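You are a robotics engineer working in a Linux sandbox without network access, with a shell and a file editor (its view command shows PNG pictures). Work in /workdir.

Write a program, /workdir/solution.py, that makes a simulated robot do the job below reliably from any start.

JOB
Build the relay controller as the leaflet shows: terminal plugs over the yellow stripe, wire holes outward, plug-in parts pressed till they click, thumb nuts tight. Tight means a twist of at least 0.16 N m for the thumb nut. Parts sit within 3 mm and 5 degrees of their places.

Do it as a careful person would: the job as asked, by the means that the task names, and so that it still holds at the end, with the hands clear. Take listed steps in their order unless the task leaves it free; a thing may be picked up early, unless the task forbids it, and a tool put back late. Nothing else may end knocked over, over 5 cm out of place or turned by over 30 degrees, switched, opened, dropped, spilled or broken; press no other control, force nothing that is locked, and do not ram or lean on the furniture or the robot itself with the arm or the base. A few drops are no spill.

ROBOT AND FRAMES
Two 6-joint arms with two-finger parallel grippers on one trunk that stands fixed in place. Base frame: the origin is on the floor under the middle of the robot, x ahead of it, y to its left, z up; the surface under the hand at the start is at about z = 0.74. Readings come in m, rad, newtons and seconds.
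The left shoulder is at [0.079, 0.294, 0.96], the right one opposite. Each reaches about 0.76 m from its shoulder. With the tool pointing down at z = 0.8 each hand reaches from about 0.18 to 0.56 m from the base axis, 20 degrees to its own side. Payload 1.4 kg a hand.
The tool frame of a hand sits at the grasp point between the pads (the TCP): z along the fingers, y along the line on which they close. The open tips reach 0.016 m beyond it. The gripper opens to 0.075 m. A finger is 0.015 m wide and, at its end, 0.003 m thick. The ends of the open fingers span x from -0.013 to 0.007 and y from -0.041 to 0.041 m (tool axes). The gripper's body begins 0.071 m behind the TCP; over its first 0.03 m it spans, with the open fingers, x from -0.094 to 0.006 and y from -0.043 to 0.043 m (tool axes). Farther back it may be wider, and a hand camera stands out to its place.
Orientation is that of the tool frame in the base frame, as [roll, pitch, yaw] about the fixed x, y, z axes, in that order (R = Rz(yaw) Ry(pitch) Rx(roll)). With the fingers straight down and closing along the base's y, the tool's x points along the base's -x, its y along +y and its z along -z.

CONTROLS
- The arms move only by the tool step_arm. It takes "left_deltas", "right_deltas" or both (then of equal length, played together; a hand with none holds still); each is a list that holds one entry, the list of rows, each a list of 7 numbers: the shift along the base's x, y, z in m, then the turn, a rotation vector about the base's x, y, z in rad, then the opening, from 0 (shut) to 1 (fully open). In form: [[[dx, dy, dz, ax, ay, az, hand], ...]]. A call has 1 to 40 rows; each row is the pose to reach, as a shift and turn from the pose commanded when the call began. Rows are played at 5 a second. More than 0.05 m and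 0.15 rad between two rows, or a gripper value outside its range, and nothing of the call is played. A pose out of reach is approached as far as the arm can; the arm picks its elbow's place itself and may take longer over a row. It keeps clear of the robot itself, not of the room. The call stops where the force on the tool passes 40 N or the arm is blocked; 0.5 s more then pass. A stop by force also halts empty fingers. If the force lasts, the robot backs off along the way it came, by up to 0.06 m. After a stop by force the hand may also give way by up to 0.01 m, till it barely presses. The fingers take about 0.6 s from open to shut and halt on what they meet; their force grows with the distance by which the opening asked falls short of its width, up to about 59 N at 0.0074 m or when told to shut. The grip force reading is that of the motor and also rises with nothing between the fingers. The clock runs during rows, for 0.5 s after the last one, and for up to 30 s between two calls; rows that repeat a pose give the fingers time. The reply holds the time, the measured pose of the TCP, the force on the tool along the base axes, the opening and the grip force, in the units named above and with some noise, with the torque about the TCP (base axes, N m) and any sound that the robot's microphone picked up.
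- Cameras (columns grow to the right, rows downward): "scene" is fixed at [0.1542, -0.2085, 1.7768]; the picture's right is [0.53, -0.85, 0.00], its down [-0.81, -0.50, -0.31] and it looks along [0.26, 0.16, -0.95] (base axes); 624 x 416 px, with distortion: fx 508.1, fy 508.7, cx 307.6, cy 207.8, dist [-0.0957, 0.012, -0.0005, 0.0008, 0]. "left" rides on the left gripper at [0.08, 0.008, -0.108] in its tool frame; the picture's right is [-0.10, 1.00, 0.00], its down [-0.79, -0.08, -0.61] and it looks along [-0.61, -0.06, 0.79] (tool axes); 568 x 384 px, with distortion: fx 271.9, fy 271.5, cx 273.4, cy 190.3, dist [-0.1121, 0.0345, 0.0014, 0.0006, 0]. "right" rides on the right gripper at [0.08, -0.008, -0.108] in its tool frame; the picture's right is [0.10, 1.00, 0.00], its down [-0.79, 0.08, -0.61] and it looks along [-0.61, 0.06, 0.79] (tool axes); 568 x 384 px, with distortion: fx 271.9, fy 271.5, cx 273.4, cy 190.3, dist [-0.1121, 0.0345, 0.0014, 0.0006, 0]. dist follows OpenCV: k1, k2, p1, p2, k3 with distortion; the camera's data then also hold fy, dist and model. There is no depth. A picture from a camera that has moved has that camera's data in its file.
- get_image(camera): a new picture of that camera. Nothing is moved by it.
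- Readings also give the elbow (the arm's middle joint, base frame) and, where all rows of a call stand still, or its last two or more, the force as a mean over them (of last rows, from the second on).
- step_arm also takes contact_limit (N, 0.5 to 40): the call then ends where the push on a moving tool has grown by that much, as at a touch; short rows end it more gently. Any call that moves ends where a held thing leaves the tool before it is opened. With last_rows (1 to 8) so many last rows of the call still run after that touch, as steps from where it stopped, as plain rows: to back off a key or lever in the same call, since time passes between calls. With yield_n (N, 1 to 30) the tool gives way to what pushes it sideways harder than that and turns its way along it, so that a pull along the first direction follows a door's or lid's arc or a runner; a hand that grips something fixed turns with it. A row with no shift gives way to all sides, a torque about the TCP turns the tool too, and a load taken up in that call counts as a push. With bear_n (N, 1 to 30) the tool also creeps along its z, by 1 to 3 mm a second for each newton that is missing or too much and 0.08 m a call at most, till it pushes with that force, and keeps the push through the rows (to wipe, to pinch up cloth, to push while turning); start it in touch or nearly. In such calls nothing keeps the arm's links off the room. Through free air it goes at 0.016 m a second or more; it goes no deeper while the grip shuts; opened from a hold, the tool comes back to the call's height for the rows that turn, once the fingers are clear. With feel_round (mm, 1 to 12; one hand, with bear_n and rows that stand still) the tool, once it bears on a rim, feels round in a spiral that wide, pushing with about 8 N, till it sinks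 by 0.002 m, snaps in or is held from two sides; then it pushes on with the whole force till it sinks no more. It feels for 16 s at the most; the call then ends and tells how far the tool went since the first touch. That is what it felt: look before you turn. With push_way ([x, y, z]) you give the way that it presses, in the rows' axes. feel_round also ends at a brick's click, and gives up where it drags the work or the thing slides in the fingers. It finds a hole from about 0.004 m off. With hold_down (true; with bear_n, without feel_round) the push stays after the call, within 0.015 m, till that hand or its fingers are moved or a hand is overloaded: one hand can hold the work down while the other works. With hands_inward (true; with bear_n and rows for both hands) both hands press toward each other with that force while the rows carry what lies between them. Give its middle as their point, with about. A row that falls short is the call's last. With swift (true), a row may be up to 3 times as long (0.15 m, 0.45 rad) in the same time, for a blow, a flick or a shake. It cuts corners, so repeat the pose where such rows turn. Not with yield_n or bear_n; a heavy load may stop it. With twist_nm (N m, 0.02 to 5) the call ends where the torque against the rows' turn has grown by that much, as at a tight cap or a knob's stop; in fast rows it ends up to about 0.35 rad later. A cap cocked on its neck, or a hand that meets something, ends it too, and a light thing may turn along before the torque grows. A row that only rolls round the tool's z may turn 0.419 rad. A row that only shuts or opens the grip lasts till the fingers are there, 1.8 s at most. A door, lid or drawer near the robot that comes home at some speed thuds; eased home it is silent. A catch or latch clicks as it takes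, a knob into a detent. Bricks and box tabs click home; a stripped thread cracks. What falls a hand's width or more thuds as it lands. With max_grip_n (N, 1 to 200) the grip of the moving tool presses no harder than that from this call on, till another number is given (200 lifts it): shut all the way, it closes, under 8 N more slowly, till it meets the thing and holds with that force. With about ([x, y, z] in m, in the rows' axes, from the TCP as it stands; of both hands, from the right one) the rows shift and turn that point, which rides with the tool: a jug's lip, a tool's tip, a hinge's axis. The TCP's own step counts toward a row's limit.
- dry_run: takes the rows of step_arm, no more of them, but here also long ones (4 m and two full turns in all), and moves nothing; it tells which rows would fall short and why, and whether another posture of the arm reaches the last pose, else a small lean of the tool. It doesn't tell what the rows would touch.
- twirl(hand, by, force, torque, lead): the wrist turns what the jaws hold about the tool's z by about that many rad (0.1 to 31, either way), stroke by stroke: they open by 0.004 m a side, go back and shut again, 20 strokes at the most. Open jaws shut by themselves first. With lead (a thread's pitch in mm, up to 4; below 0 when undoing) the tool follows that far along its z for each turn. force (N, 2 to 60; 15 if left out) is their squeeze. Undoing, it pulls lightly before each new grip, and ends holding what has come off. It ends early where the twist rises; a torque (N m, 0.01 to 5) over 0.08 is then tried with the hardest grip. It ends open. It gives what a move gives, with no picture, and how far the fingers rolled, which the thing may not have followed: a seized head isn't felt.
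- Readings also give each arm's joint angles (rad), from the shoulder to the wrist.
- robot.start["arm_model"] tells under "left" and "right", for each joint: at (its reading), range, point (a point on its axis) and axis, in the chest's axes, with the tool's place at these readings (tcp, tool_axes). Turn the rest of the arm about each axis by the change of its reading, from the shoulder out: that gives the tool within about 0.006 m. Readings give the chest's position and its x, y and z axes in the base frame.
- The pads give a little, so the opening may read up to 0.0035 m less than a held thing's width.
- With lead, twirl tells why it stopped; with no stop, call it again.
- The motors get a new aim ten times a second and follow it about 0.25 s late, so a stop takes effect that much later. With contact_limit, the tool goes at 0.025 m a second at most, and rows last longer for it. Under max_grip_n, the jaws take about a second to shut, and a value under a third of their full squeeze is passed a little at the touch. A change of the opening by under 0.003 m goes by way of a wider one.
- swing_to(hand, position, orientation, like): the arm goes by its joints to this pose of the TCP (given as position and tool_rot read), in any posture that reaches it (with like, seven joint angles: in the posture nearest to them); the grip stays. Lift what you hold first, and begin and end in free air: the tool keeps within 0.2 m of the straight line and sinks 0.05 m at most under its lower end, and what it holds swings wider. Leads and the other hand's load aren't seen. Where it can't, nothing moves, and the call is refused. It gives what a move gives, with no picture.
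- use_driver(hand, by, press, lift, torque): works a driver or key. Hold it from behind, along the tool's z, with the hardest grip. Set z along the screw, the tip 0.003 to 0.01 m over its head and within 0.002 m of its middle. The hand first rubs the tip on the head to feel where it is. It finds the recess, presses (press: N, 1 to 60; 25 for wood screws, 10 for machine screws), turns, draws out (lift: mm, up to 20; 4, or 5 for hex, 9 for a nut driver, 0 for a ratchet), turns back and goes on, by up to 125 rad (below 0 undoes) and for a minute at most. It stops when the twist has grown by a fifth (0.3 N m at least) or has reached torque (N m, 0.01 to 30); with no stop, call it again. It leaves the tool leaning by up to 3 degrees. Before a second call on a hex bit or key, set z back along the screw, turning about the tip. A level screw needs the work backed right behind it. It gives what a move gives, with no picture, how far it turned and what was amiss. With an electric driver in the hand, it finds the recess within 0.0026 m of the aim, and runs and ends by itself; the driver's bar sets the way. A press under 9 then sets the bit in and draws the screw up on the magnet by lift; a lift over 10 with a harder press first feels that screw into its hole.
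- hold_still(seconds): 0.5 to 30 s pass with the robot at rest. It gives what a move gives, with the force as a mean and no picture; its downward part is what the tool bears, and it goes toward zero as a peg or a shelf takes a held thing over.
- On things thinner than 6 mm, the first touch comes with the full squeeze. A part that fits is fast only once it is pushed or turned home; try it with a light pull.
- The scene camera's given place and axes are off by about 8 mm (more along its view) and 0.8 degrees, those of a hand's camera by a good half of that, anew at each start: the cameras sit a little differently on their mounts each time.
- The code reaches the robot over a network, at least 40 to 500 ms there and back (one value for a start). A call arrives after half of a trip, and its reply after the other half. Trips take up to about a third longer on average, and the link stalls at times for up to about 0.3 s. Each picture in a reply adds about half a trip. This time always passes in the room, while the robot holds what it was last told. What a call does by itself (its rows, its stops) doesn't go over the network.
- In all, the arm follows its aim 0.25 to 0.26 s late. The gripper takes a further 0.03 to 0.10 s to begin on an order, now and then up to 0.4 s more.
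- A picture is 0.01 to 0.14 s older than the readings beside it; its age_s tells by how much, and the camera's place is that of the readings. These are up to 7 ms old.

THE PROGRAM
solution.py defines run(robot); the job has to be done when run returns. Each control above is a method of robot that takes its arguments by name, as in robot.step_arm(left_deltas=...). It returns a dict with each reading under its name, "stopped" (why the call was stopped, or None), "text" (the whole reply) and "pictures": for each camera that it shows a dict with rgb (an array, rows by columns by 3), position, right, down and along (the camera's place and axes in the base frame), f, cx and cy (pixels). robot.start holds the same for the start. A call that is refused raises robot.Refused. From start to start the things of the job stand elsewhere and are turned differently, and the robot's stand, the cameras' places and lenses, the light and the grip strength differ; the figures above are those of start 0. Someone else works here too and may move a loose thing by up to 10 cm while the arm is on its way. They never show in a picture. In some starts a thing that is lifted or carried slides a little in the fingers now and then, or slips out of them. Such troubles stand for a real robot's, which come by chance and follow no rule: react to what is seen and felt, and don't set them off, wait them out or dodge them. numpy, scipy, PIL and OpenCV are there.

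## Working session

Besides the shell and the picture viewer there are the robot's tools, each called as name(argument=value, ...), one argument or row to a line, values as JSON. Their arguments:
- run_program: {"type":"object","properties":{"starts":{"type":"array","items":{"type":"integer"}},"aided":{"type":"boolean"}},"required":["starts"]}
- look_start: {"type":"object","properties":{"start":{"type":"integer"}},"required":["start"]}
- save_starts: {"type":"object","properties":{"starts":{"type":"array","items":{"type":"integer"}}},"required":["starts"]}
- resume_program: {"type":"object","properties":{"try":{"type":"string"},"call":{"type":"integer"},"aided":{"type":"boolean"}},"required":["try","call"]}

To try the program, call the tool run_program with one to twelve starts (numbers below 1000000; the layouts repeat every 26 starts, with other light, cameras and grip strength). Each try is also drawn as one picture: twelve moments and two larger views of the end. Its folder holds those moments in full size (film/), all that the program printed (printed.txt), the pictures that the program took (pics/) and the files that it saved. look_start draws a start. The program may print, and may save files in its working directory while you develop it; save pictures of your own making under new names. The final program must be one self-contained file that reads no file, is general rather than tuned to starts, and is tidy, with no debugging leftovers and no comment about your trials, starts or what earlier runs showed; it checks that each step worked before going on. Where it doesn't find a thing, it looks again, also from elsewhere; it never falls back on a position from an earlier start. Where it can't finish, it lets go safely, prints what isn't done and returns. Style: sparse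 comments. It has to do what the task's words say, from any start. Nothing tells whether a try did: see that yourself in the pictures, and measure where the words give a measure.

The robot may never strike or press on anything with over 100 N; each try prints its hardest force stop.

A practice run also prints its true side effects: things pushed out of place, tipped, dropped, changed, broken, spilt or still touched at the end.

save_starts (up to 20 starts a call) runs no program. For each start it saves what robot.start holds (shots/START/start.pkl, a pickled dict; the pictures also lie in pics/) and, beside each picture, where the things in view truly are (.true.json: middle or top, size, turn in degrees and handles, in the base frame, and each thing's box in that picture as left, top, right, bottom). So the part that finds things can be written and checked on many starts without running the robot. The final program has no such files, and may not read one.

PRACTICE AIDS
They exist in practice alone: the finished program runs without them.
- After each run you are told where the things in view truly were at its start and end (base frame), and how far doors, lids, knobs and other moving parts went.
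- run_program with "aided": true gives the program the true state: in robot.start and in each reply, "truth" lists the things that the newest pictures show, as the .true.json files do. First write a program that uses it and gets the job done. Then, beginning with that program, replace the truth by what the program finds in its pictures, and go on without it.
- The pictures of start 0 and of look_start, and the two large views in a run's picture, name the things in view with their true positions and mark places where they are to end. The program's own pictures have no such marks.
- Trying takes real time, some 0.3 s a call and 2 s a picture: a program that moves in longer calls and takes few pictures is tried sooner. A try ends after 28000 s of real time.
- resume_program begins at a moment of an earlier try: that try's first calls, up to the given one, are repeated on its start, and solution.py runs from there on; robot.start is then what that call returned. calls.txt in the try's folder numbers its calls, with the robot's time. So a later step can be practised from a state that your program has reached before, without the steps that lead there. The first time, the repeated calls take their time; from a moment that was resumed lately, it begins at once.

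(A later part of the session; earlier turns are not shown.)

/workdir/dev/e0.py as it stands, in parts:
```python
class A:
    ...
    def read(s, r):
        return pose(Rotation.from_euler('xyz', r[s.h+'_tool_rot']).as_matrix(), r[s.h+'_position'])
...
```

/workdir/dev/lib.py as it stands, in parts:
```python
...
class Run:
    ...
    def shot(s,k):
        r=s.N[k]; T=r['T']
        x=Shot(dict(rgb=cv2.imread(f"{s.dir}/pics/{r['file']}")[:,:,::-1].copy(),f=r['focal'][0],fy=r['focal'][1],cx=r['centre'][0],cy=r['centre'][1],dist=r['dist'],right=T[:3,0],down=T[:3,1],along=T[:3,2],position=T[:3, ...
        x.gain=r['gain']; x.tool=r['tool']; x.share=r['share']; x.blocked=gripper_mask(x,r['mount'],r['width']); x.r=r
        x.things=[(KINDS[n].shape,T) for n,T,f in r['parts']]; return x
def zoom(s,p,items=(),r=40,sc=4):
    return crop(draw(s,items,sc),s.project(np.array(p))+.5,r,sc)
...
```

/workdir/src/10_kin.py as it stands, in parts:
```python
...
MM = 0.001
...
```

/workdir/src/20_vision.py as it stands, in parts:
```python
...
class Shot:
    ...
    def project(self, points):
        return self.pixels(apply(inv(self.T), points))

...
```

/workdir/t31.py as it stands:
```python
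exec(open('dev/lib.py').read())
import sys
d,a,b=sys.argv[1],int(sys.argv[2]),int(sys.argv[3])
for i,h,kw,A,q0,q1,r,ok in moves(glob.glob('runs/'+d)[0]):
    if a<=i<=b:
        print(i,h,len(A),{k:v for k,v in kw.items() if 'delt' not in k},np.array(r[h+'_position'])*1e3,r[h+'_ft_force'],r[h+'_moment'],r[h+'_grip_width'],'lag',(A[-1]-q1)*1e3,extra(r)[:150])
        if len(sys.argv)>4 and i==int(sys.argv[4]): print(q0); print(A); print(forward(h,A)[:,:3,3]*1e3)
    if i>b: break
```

```bash
cd /workdir && grep -n -A200 "==== relay" runs/019_start151/trace.txt | sed 's/^[0-9]*[-:]//' | sed -n 1,34p | cut -c1-150; for d in runs/019_*; do awk -v d=${d: -3} '$4=="===="{k=$5} $4=="dive"{v=$0} $4=="sense"{s=$0} $4=="stays" && $5>0.395{n=split(s,a,"<"); print d,k,$0, substr(a[2],1,17)}' $d/trace.txt; done
```

```text
 235  371.2 271 ==== relay right 0.666 0.011 <133.7 20.8 0.0 | -0.0 -0.0 -131.6> <133.7 20.8 30.0 | 180.0 0.0 -41.6>
 241  383.3 277 track 0.697 0.631 [-0.9 -0.3 -0.8 -0.0 -0.0 0.3]
 242  385.9 277 down [-0.5 -0.2 0.3]
 243  385.9 279 track 0.703 0.622 [-0.1 -0.2 -0.9 -0.0 -0.0 -0.0]
 243  385.9 279 miss [0.1 -1.3 0.4]
 246  392.3 279 gripped 27.000 28.100
 247  392.3 284 sense 0.692 0.392 True [0.9 -0.0 -1.5 0.0 0.4 0.1] <134.4 21.1 0.0 | 0.6 0.1 -131.4>
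 247  392.3 284 goal <38.0 -40.0 21.6 | 0.0 0.0 180.0> 0.153 <90.0 -328.0 0.0 | -0.0 0.0 165.0> 4.322
 250  396.3 287 sense 0.539 0.549 False [0.0 0.0 0.3 0.0 0.3 -0.1] <35.8 -38.4 41.9 | 0.6 -0.6 -179.6>
 252  399.7 289 sense 0.538 0.549 False [-0.0 0.1 -0.2 -0.0 -0.1 0.0] <37.5 -40.2 35.1 | -0.0 0.0 179.6>
 252  399.7 289 over [-0.5 -0.2 7.1 0.0 -0.0 -0.4]
 253  402.5 289 dive 0 [0.0 0.0] [0.0 0.0] [-1.7 0.2 -4.9]
 254  405.7 289 press 10 [-2.2 0.3 1.1 -0.2 0.2 0.1] heard: snap
 265  424.8 303 inspect relay 2 0.432 0.509 <127.8 300.2 0.0 | -0.0 0.0 28.4>
 268  428.5 306 inspect relay 3 0.441 0.461 <127.9 300.3 0.0 | -0.0 -0.0 28.4>
 271  432.5 309 inspect relay 4 0.478 0.467 <127.9 300.3 0.0 | -0.0 -0.0 28.3>
 271  432.5 309 ==== relay left 1.845 0.011 <127.9 300.3 0.0 | -0.0 -0.0 28.3> <125.2 298.9 29.5 | -180.0 20.0 -151.7>
 274  438.8 313 track 0.592 0.595 [0.0 -0.9 -0.0 0.0 0.0 -0.6]
 275  441.5 313 down [-0.3 -0.3 -1.3]
 276  441.5 315 track 0.628 0.345 [0.3 0.4 -0.1 -0.0 -0.0 0.1]
 276  441.5 315 miss [-0.2 -0.4 -1.6]
 280  448.9 315 gripped 19.200 20.100
 281  448.9 320 sense 0.610 0.277 True [-1.2 0.0 0.0 0.0 -2.0 -0.0] <128.4 299.9 0.0 | -0.1 -1.9 27.6>
 281  448.9 320 goal <38.0 40.0 21.6 | 0.0 0.0 0.0> 1.504 <-22.0 152.0 0.0 | 0.0 0.0 45.0> 4.585
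 284  453.3 323 sense 0.696 0.453 False [-0.0 0.0 -0.7 0.0 0.7 -0.0] <36.8 37.3 50.9 | -0.3 0.8 -0.3>
 286  456.9 325 sense 0.696 0.391 False [-0.1 -0.0 -0.0 0.0 -0.4 0.0] <35.8 39.6 34.3 | 0.1 0.1 -0.3>
 286  456.9 325 over [-2.2 -0.4 6.3 0.1 0.1 -0.3]
 287  459.7 325 dive 0 [0.0 0.0] [0.0 0.0] [0.3 -0.4 -5.3]
 288  462.9 325 press 10 [-0.3 -0.7 0.5 -0.1 -0.3 -0.1] heard: snap
 296  475.1 336 inspect relay 2 0.453 0.371 <177.5 404.9 -8.0 | 0.0 -0.0 177.1>
 296  475.1 336 ==== relay left 2.995 0.011 <177.5 404.9 -8.0 | 0.0 -0.0 177.1> <173.0 405.1 20.8 | -180.0 30.0 177.1>
 299  479.9 339 track 0.389 0.749 [0.6 -2.5 -0.0 0.0 0.0 -0.9]
 300  482.5 339 down [-0.4 -0.3 -0.9]
 301  482.5 341 track 0.401 0.552 [0.4 -0.2 -0.0 -0.0 0.0 0.1]
130 long  482  715.1 530 stays 0.414 [0.2 -1.9 4.3] [-7.0 -8.5 3.0] 11.500  -52.9 -80.5 18.2 
136 short  173  243.7 201 stays 0.410 [-2.3 3.2 2.5] [-0.2 11.0 3.0] 11.800  -52.5 80.5 5.3 | 
137 long  468  660.0 513 stays 0.468 [-0.1 -3.7 3.9] [-7.6 -8.0 3.0] 11.200  52.3 -80.2 18.8 |
137 long  555  781.2 603 stays 0.490 [2.2 -3.7 3.6] [7.2 -8.3 3.0] 11.800  52.7 79.8 18.4 | 
139 long  514  690.4 561 stays 0.401 [3.9 -2.3 0.4] [11.0 0.8 3.0] 11.200  53.3 80.1 18.1 | 
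142 short  194  270.9 223 stays 0.643 [-2.1 -0.4 7.0] [-11.0 -0.4 3.0] 11.600  51.6 80.0 5.5 | 0
142 short  207  289.6 237 stays 0.669 [-0.7 -1.5 7.4] [-6.9 -8.6 3.0] 11.600  52.1 79.5 5.5 | 0
142 short  216  302.8 247 stays 0.725 [-0.4 -2.0 8.0] [-5.2 -9.7 3.0] 11.600  51.9 78.9 5.6 | -
142 short  229  321.4 261 stays 0.655 [-2.2 0.5 7.1] [-10.5 -3.1 3.0] 11.600  51.8 79.8 5.5 | 0
142 short  238  334.6 271 stays 0.596 [-1.2 -0.7 6.7] [-10.4 -3.7 3.0] 11.600  51.2 79.5 5.6 | -
146 short  202  284.1 234 stays 0.688 [-0.0 -2.1 7.6] [-8.3 -7.2 3.0] 11.200  52.3 79.8 5.3 | 0
146 short  219  308.9 252 stays 0.611 [-0.0 -2.0 6.7] [-3.0 -10.6 3.0] 11.200  52.4 79.6 5.3 | 0
146 short  232  327.7 266 stays 0.469 [1.5 -3.7 3.6] [2.2 -10.8 3.0] 11.200  52.6 79.4 5.3 | 0
146 long  536  760.1 586 stays 0.538 [-0.1 -1.7 5.9] [-8.4 -7.2 3.0] 11.400  51.3 79.0 19.5 | 
146 thumb  756 1180.5 812 stays 0.901 [5.2 -8.7 7.9] [6.0 -9.2 9.0] 22.800  51.8 -77.4 74.7 |
147 thumb  758 1202.2 815 stays 0.946 [-6.9 8.3 8.0] [-6.0 9.2 9.0] 21.600  -53.9 79.7 73.1 |
150 long  584  933.2 636 stays 0.594 [-2.5 0.5 6.3] [-9.4 -5.7 3.0] 10.900  51.3 79.3 19.9 | 
150 long  605  973.0 657 stays 0.551 [-2.6 0.2 5.7] [-8.7 -6.7 3.0] 10.900  51.0 78.9 19.6 | 
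150 long  615  992.3 668 stays 0.502 [-2.2 0.4 5.3] [-9.2 -6.1 3.0] 10.900  51.0 79.0 19.8 | 
```

```bash
cd /workdir && grep -h " stays " runs/019_*/trace.txt | tr -d '[]' | awk '{printf "%.2f\n", sqrt($6*$6+$7*$7)/11}' | sort -n | tail -12 | tr '\n' ' '; cat > t45.py <<'E'
import sys; sys.path.insert(0,'dev')
exec(open('dev/lib.py').read())
R=Run(sys.argv[1]); p=np.array([float(x) for x in sys.argv[3].split(',')])*MM; ims=[]; r=int(sys.argv[4]) if len(sys.argv)>4 else 70
ks=[]
for a in sys.argv[2].split(','):
    ks+=[int(a)] if '-' not in a else [k for k in sorted(R.N) if int(a.split('-')[0])<=k<=int(a.split('-')[1])]
for k in ks:
    s=R.shot(k)
    uv=s.project(p)
    if not(0<uv[0]<568 and 0<uv[1]<384): continue
    im=cv2.resize(zoom(s,p,[],r=r,sc=2),(280,280)); cv2.putText(im,str(k),(3,16),0,.6,(0,255,255),2); ims.append(im)
while len(ims)%5: ims.append(ims[0]*0)
cv2.imwrite('v/a.png',np.vstack([np.hstack(ims[i:i+5]) for i in range(0,len(ims),5)]))
E
python t45.py 019_start151 323-460 38,50,40; python t31.py 019_start151 286 292; python t31.py 019_start151 311 317
```

```text
0.32 0.33 0.34 0.34 0.35 0.36 0.36 0.36 0.39 0.41 0.92 0.98 287 left 6 {} [431.6 -65.5 804.3] [4.5, -5.7, 5.0] [0.03, -0.03, -0.02] 0.0192 lag [ 3.74 19.48  6.72 -7.89  3.2  -5.16] heard: snap
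288 left 11 {} [431.1 -65.9 803.5] [-3.6, 3.1, 1.2] [-0.04, -0.13, -0.05] 0.0192 lag [ 1.53  5.07  0.11  4.68 -1.43 -1.36] 
289 left 2 {} [430.7 -66.  803.8] [0.8, 0.6, 0.3] [0.02, 0.05, -0.01] 0.0263 lag [ 0.57 -0.26  1.16 -2.23 -0.86 -0.26] 
290 left 3 {} [431.  -64.6 819.3] [-5.6, 5.1, -2.8] [-0.07, -0.03, 0.02] 0.0263 lag [ -2.2  -29.81  10.48  -8.64   0.18  -0.1 ] 
292 left 12 {} [604.2 281.8 830.7] [-3.7, 0.6, 1.5] [-0.03, 0.07, 0.02] 0.0749 lag [ 1.01 13.04  3.53 -4.1   9.29 -0.38] 
312 left 9 {} [ 431.  -105.9  805.6] [-0.6, 1.1, 2.2] [0.05, 0.02, 0.05] 0.0192 lag [  1.89  18.9   12.84 -14.33  -3.11   2.58] 
313 left 11 {} [ 430.5 -106.6  803.4] [4.3, -4.6, 0.5] [-0.02, -0.05, -0.01] 0.0192 lag [ 2.02  0.32  3.39  7.38 -6.47  1.34] heard: snap
314 left 2 {} [ 430.  -106.1  801.6] [2.0, -2.3, 0.0] [-0.02, 0.02, -0.02] 0.0263 lag [ 0.27 -0.1  -6.86  5.56 -0.77  0.59] 
315 left 3 {} [ 430.6 -104.4  817.5] [3.6, -5.5, -1.3] [0.07, -0.01, -0.04] 0.0263 lag [ -2.58 -22.59  -0.64   0.39   0.68  -0.47] 
317 left 15 {} [442.8 215.5 834.3] [-0.2, -0.2, 2.3] [0.03, 0.04, -0.06] 0.0749 lag [ 8.05 16.77 10.83 -9.5   4.66 -2.57] heard: pop
```

View /workdir/v/a.png

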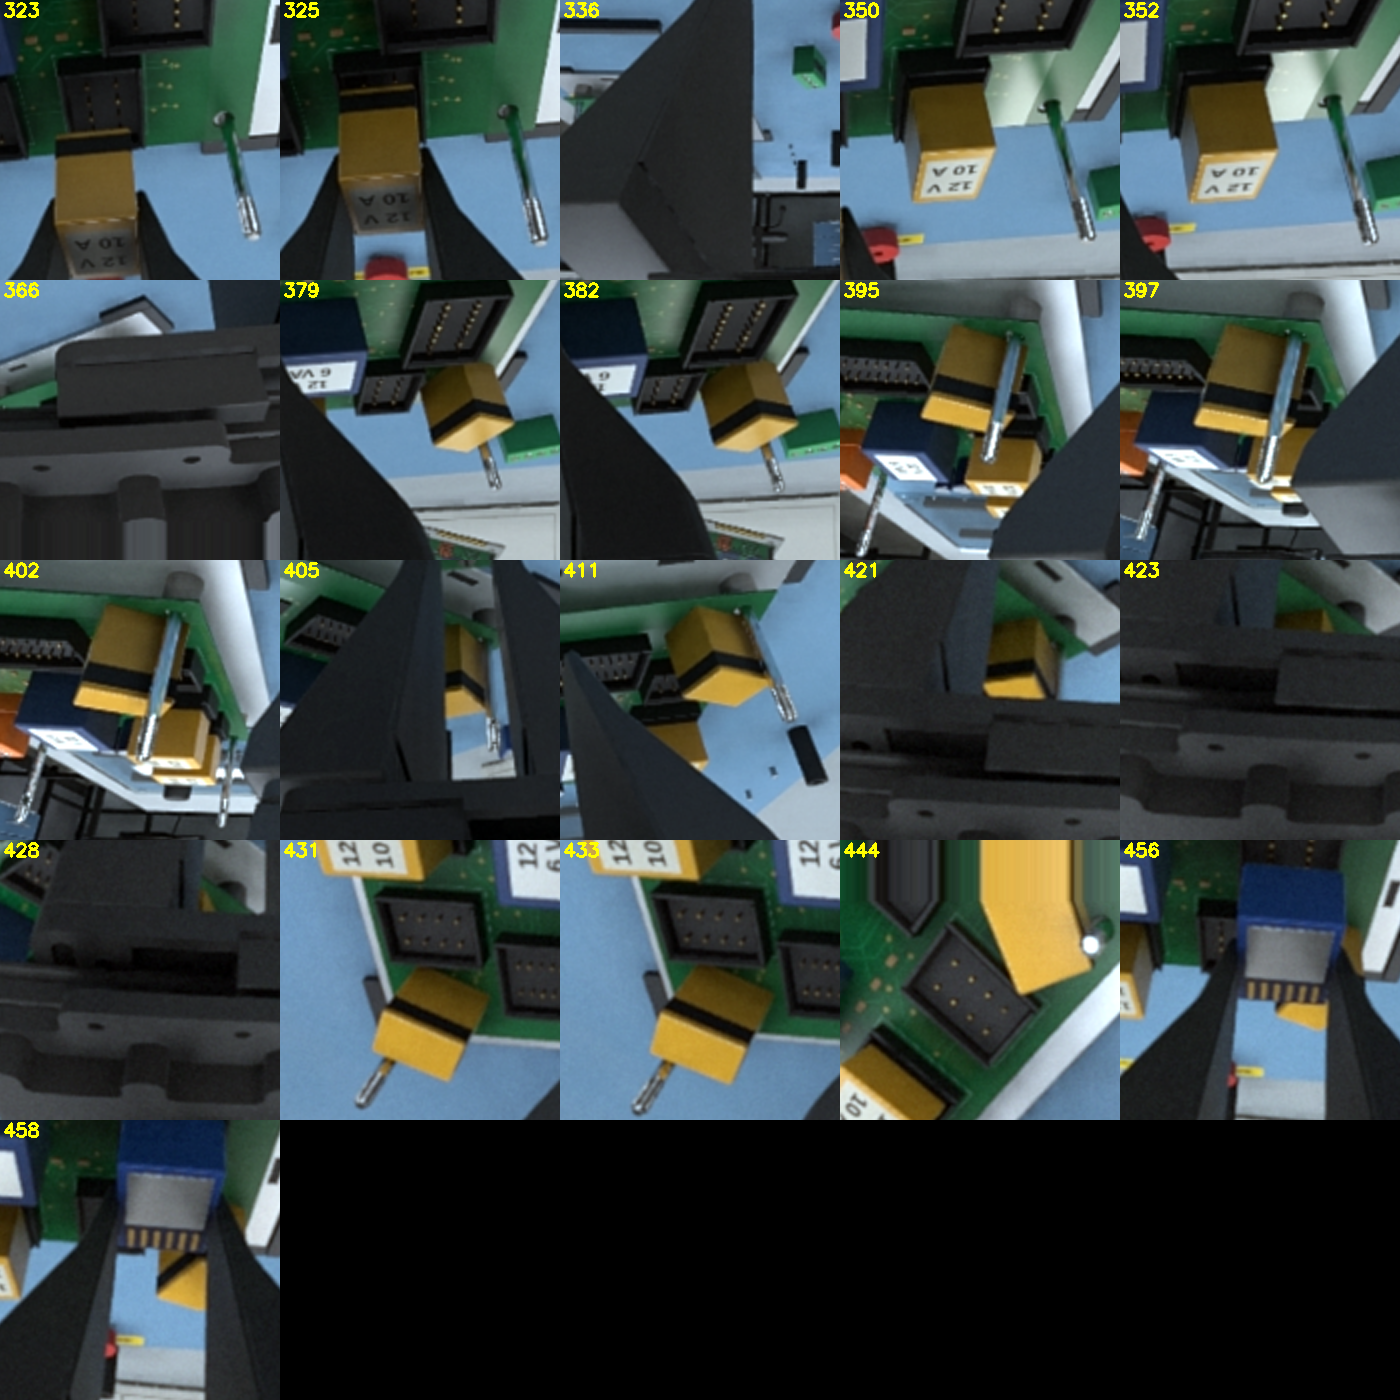

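```bash
cd /workdir && grep -A400 "==== long" runs/019_start142/trace.txt | grep -v -E " (lowered|over|goal) " | sed -n 24,100p | cut -c1-150
```

```text
 575  807.8 625 sense 0.646 0.480 False [0.1 -0.0 0.1 0.0 0.2 -0.0] <-53.5 79.9 19.1 | 0.2 -0.1 59.9>
 576  809.6 625 stays 0.282 [-2.2 1.4 1.9] [-10.9 -1.4 3.0] 11.200 
 585  823.4 636 inspect long spacer 2 1.154 1.470 <203.7 -311.6 -0.4 | 0.0 -0.4 161.9>
 585  823.4 636 ==== long spacer right 1.218 0.011 <203.7 -311.6 -0.4 | 0.0 -0.4 161.9> <203.5 -309.4 33.3 | 179.7 -14.8 -78.1>
 588  827.2 639 track 0.714 0.994 [0.2 -0.4 0.2 -0.0 -0.0 0.0]
 589  829.5 639 down [-0.8 -0.5 -1.9]
 590  829.5 641 track 0.657 0.904 [-0.1 -0.1 0.3 -0.0 -0.0 0.3]
 590  829.5 641 miss [-0.9 0.5 -1.6]
 594  836.0 641 gripped 11.900 12.800
 595  836.0 646 sense 0.664 0.852 True [0.8 0.0 -0.2 0.0 0.5 0.0] <202.6 -312.2 -0.4 | 0.4 -0.2 162.4>
 598  843.0 649 sense 0.658 1.057 False [0.0 -0.0 -0.1 0.0 -0.0 0.0] <51.8 -82.9 81.2 | -0.3 0.3 -15.4>
 600  846.0 651 sense 0.662 1.039 False [-0.0 0.0 -0.2 -0.0 -0.2 -0.0] <52.6 -80.0 74.4 | -0.4 -0.1 -14.9>
 601  848.3 651 dive 0 [0.0 0.0] [0.0 0.0] [-0.4 -1.1 -9.0]
 604  851.3 655 sense 0.610 0.475 False [-0.1 -0.1 0.3 -0.0 0.0 -0.0] <52.0 -80.5 17.6 | -0.0 -0.2 -14.9>
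 605  853.2 655 stays 0.228 [-0.7 -1.7 1.9] [-8.2 -7.3 3.0] 11.600 
 614  865.1 665 inspect long spacer 2 0.376 1.154 <-145.8 -163.2 -7.4 | -0.0 -86.5 88.9>
 617  868.8 669 inspect long spacer 3 0.428 1.168 <-146.0 -200.6 -7.7 | -0.0 -89.8 -90.2>
 620  875.9 672 inspect long spacer 4 0.371 1.090 <-146.0 -161.9 -7.3 | -0.0 -89.9 89.9>
 620  875.9 672 ==== long spacer right 22.523 0.011 <-146.0 -161.9 -7.3 | -0.0 -89.9 89.9> <-142.9 -180.9 9.8 | -179.9 -20.0 179.9>
 623  880.9 675 track 0.533 0.322 [0.6 -0.2 0.1 0.0 0.0 -0.1]
 624  882.8 675 down [0.2 -0.7 -1.0]
 625  882.8 677 track 0.485 0.302 [-0.4 0.9 0.0 0.0 0.0 0.1]
 625  882.8 677 miss [0.4 -1.7 -0.7]
 630  890.6 677 gripped 0.000 38.010
 630  890.6 677 MISHAP the long spacer isn't in the fingers
 645  903.5 697 sought long spacer [-0.1 -0.2 -0.0] <-144.6 -186.9 -11.2 | 0.0 -88.6 89.4>
 651  917.0 704 inspect long spacer 2 0.280 0.919 <-145.6 -187.3 -8.4 | 0.0 -89.9 90.0>
 654  923.7 707 inspect long spacer 3 0.324 0.942 <-145.5 -188.3 -5.9 | 0.0 -89.8 90.2>
 657  928.7 710 inspect long spacer 4 0.243 0.936 <-145.7 -188.0 -6.4 | 0.0 -89.9 90.2>
 657  928.7 710 ==== long spacer right 22.744 0.011 <-145.7 -188.0 -6.4 | 0.0 -89.9 90.2> <-144.1 -207.0 9.7 | -179.9 -10.0 -179.8>
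 660  932.4 713 track 0.498 0.279 [-0.3 0.4 -0.1 -0.0 0.0 -0.6]
 661  934.3 713 down [1.2 0.2 0.6]
 662  934.3 715 track 0.500 0.433 [-1.4 0.7 1.0 -0.0 0.0 0.4]
 662  934.3 715 miss [0.3 -0.5 1.7]
 667  942.1 715 gripped 0.000 38.010
 667  942.1 715 MISHAP the long spacer isn't in the fingers
 682  954.7 735 sought long spacer [-0.1 -0.2 -0.0] <-143.2 -46.7 -13.2 | -0.0 -25.6 -35.3>
 689  969.1 743 inspect long spacer 2 0.146 1.051 <-148.8 -31.3 -1.6 | 73.7 -90.0 0.0>
 692  975.9 746 inspect long spacer 3 0.179 0.885 <-150.1 -32.5 -2.6 | 0.0 -81.2 84.2>
 695  979.2 749 inspect long spacer 4 0.143 0.891 <-150.1 -32.4 -2.6 | 0.0 -81.3 84.2>
 710  996.2 764 sought long spacer [-0.1 -0.0 0.0] <-143.4 30.5 -12.6 | 0.0 -79.8 -84.4>
 716 1006.0 770 inspect long spacer 2 0.266 0.753 <-146.7 29.2 -7.8 | -0.0 -89.8 -89.9>
 719 1012.5 773 inspect long spacer 3 0.275 1.033 <-146.6 28.0 -7.7 | -0.0 -89.9 -89.9>
 722 1018.1 776 inspect long spacer 4 0.227 0.923 <-146.5 27.1 -7.8 | -0.0 -89.1 -90.7>
 722 1018.1 776 ==== long spacer left 23.464 0.011 <-146.5 27.1 -7.8 | -0.0 -89.1 -90.7> <-146.3 46.0 9.5 | 179.1 -0.0 179.3>
 725 1023.1 780 track 0.647 0.451 [0.4 -0.4 -0.6 -0.0 0.0 1.0]
 726 1025.0 780 down [-1.2 0.3 -3.8]
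 727 1025.0 782 track 0.644 0.374 [-1.7 0.1 0.5 0.0 0.0 0.1]
 727 1025.0 782 miss [-1.0 -0.4 -2.6]
 728 1026.6 782 miss [0.3 0.6 -0.6]
 733 1034.1 782 gripped 0.000 38.010
 733 1034.1 782 MISHAP the long spacer isn't in the fingers
 751 1052.9 806 sought long spacer [-0.1 0.0 -0.0] <-150.8 211.6 -0.1 | 0.0 -78.0 82.6>
 757 1059.6 812 inspect long spacer 2 0.093 0.769 <-144.1 180.2 -8.0 | 0.0 -51.9 -91.1>
 760 1064.0 815 inspect long spacer 3 0.072 0.771 <-156.9 199.6 -8.0 | -0.0 -0.0 0.7>
 775 1086.0 831 sought long spacer [-0.2 0.2 0.0] <-58.6 36.1 8.8 | -0.0 -88.9 -82.1>
 781 1100.5 837 inspect long spacer 2 0.294 0.901 <-60.5 71.5 8.0 | 0.0 -88.1 92.9>
 784 1106.5 840 inspect long spacer 3 0.394 0.870 <-58.9 33.3 9.4 | -0.0 -86.6 -89.6>
 787 1110.5 843 inspect long spacer 4 0.414 0.855 <-58.6 33.6 8.9 | -0.0 -85.6 -89.2>
 787 1110.5 843 MISHAP the fingers can't get at the long spacer
 794 1123.7 850 inspect long spacer 2 0.500 0.958 <-58.6 31.8 9.2 | 0.0 -88.3 -90.3>
 794 1123.7 850 MISHAP the fingers can't get at the long spacer
 801 1135.5 858 inspect long spacer 2 0.567 0.960 <-58.2 31.1 8.1 | 0.0 -87.7 -91.0>
 801 1135.5 858 MISHAP the fingers can't get at the long spacer
 808 1148.1 865 inspect long spacer 2 0.517 0.938 <-58.2 32.2 8.1 | -0.0 -88.9 -88.8>
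 808 1148.1 865 MISHAP the fingers can't get at the long spacer
 815 1162.2 872 inspect long spacer 2 0.488 0.902 <-60.9 68.7 9.5 | 0.0 -88.7 92.1>
 815 1162.2 872 MISHAP the fingers can't get at the long spacer
 822 1176.4 879 inspect long spacer 2 0.574 1.161 <-58.8 29.5 9.1 | -0.0 -88.1 -89.0>
 822 1176.4 879 MISHAP the fingers can't get at the long spacer
 829 1191.8 886 inspect long spacer 2 0.487 0.930 <-60.7 66.4 10.3 | 0.0 -88.9 90.7>
 829 1191.8 886 MISHAP the fingers can't get at the long spacer
 836 1206.5 894 inspect long spacer 2 0.488 0.964 <-58.5 29.2 9.0 | -0.0 -86.6 -89.2>
 836 1206.5 894 MISHAP the fingers can't get at the long spacer
 843 1220.5 901 inspect long spacer 2 0.579 1.086 <-59.0 65.8 9.4 | 0.0 -89.4 90.3>
 843 1220.5 901 MISHAP the fingers can't get at the long spacer
 850 1234.7 908 inspect long spacer 2 0.479 0.933 <-57.8 65.6 7.7 | 0.0 -88.5 89.2>
```

```bash
cd /workdir; ls; wc -l src/*.py; cat dev/log.py
```

```text
bak
dev
ed.py
mont.py
pics
runs
shots
show.py
sm.py
solution.py
src
start0
t1.py
t10.py
t11.py
t12.py
t13.py
t14.py
t2.py
t20.py
t21.py
t22.py
t23.py
t24.py
t25.py
t26.py
t27.py
t28.py
t29.py
t3.py
t30.py
t31.py
t32.py
t33.py
t34.py
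t35.py
t36.py
t37.py
t38.py
t4.py
t40.py
t41.py
t42.py
t43.py
t44.py
t45.py
t5.py
t6.py
t7.py
t8.py
t9.py
v
   169 src/10_kin.py
   439 src/20_vision.py
   213 src/30_models.py
   163 src/35_calib.py
   231 src/40_arm.py
   164 src/50_find.py
   186 src/55_bench.py
   208 src/60_plan.py
   458 src/70_job.py
  2231 total


# ---- development logger
import pickle as _pk, time as _tm, os as _os, traceback as _tb
_LOG = [None]


def _fmt(a):
    if isinstance(a, np.ndarray) and a.shape == (4, 4):
        return '<%.1f %.1f %.1f | %.1f %.1f %.1f>' % (*a[:3, 3] * 1e3, *Rotation.from_matrix(a[:3, :3]).as_euler('xyz', degrees=True))
    if isinstance(a, np.ndarray): return '[' + ' '.join('%.1f' % x for x in a.ravel()) + ']'
    return '%.3f' % a if isinstance(a, (float, np.floating)) else str(a)


def trace(*a):
    r = _LOG[0]
    with open('trace.txt', 'a') as f:
        f.write('%4d %6.1f %s ' % (r.n, r.time, (r.pic or '').split('_')[0]) + ' '.join(_fmt(x) for x in a) + '\n')


def mmdeg(o):
    return np.r_[o[:3] * 1e3, o[3:] / DEG]


class _Log:
    def __init__(self, robot):
        self._r = robot; self.start = robot.start; self.Refused = robot.Refused
        self._f = open('log.pkl', 'wb'); self._dump('start', {}, robot.start); self.n = 0; self.last = robot.start; self.t0 = _tm.time(); self.wall = 0
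        self.pic = None; self.time = 0

    def _dump(self, name, kw, r):
        r = dict(r); r['pictures'] = {c: {k: v for k, v in p.items() if k != 'rgb'} for c, p in r.get('pictures', {}).items()}
        if name == 'get_image':
            fs = sorted((f for f in _os.listdir('pics') if f.endswith(kw['camera'] + '.png')), key=lambda f: int(f.split('_')[0]))
            self.pic = r['file'] = fs[-1] if fs else None
        _pk.dump((name, kw, r), self._f); self._f.flush()

    def note(self, tag, data):
        _pk.dump(('note', tag, data), self._f); self._f.flush()

    def __getattr__(self, name):
        fn = getattr(self._r, name)

        def call(**kw):
            if self.n > 1500 or _tm.time() - self.t0 > 5400: raise RuntimeError('cutoff')
            t = _tm.time(); r = fn(**kw); self.wall += _tm.time() - t; self.n += 1; self.last = r; self.time = r.get('time', self.time)
            self._dump(name, kw, r)
            return r
        return call


_look = Bench.look


def _look2(self, arm, held=()):
    s = _look(self, arm, held)
    _LOG[0].note('shot', dict(file=_LOG[0].pic, hand=arm.hand, T=s.T, tool=s.tool, gain=s.gain, share=s.share, focal=s.focal, centre=s.centre, dist=s.dist,
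                              mount=arm.camera.mount, width=arm.width, q=arm.q, trim=arm.trim, held=[T for _, T in held], leaflet=self.leaflets[0][1],
                              parts=[(p.kind.name, p.T, p.fitted) for p in self.parts]))
    return s


Bench.look = _look2
_run = run


def run(robot):
    import warnings; warnings.filterwarnings('ignore', message='Gimbal')
    r = _LOG[0] = _Log(robot)
    try:
        _run(r)
    except Exception:
        trace(_tb.format_exc()); print(_tb.format_exc()[-60:])
    finally:
        print('wall %.0f calls %.0f cpu %.0f' % (_tm.time() - r.t0, r.wall, _tm.process_time()))
```

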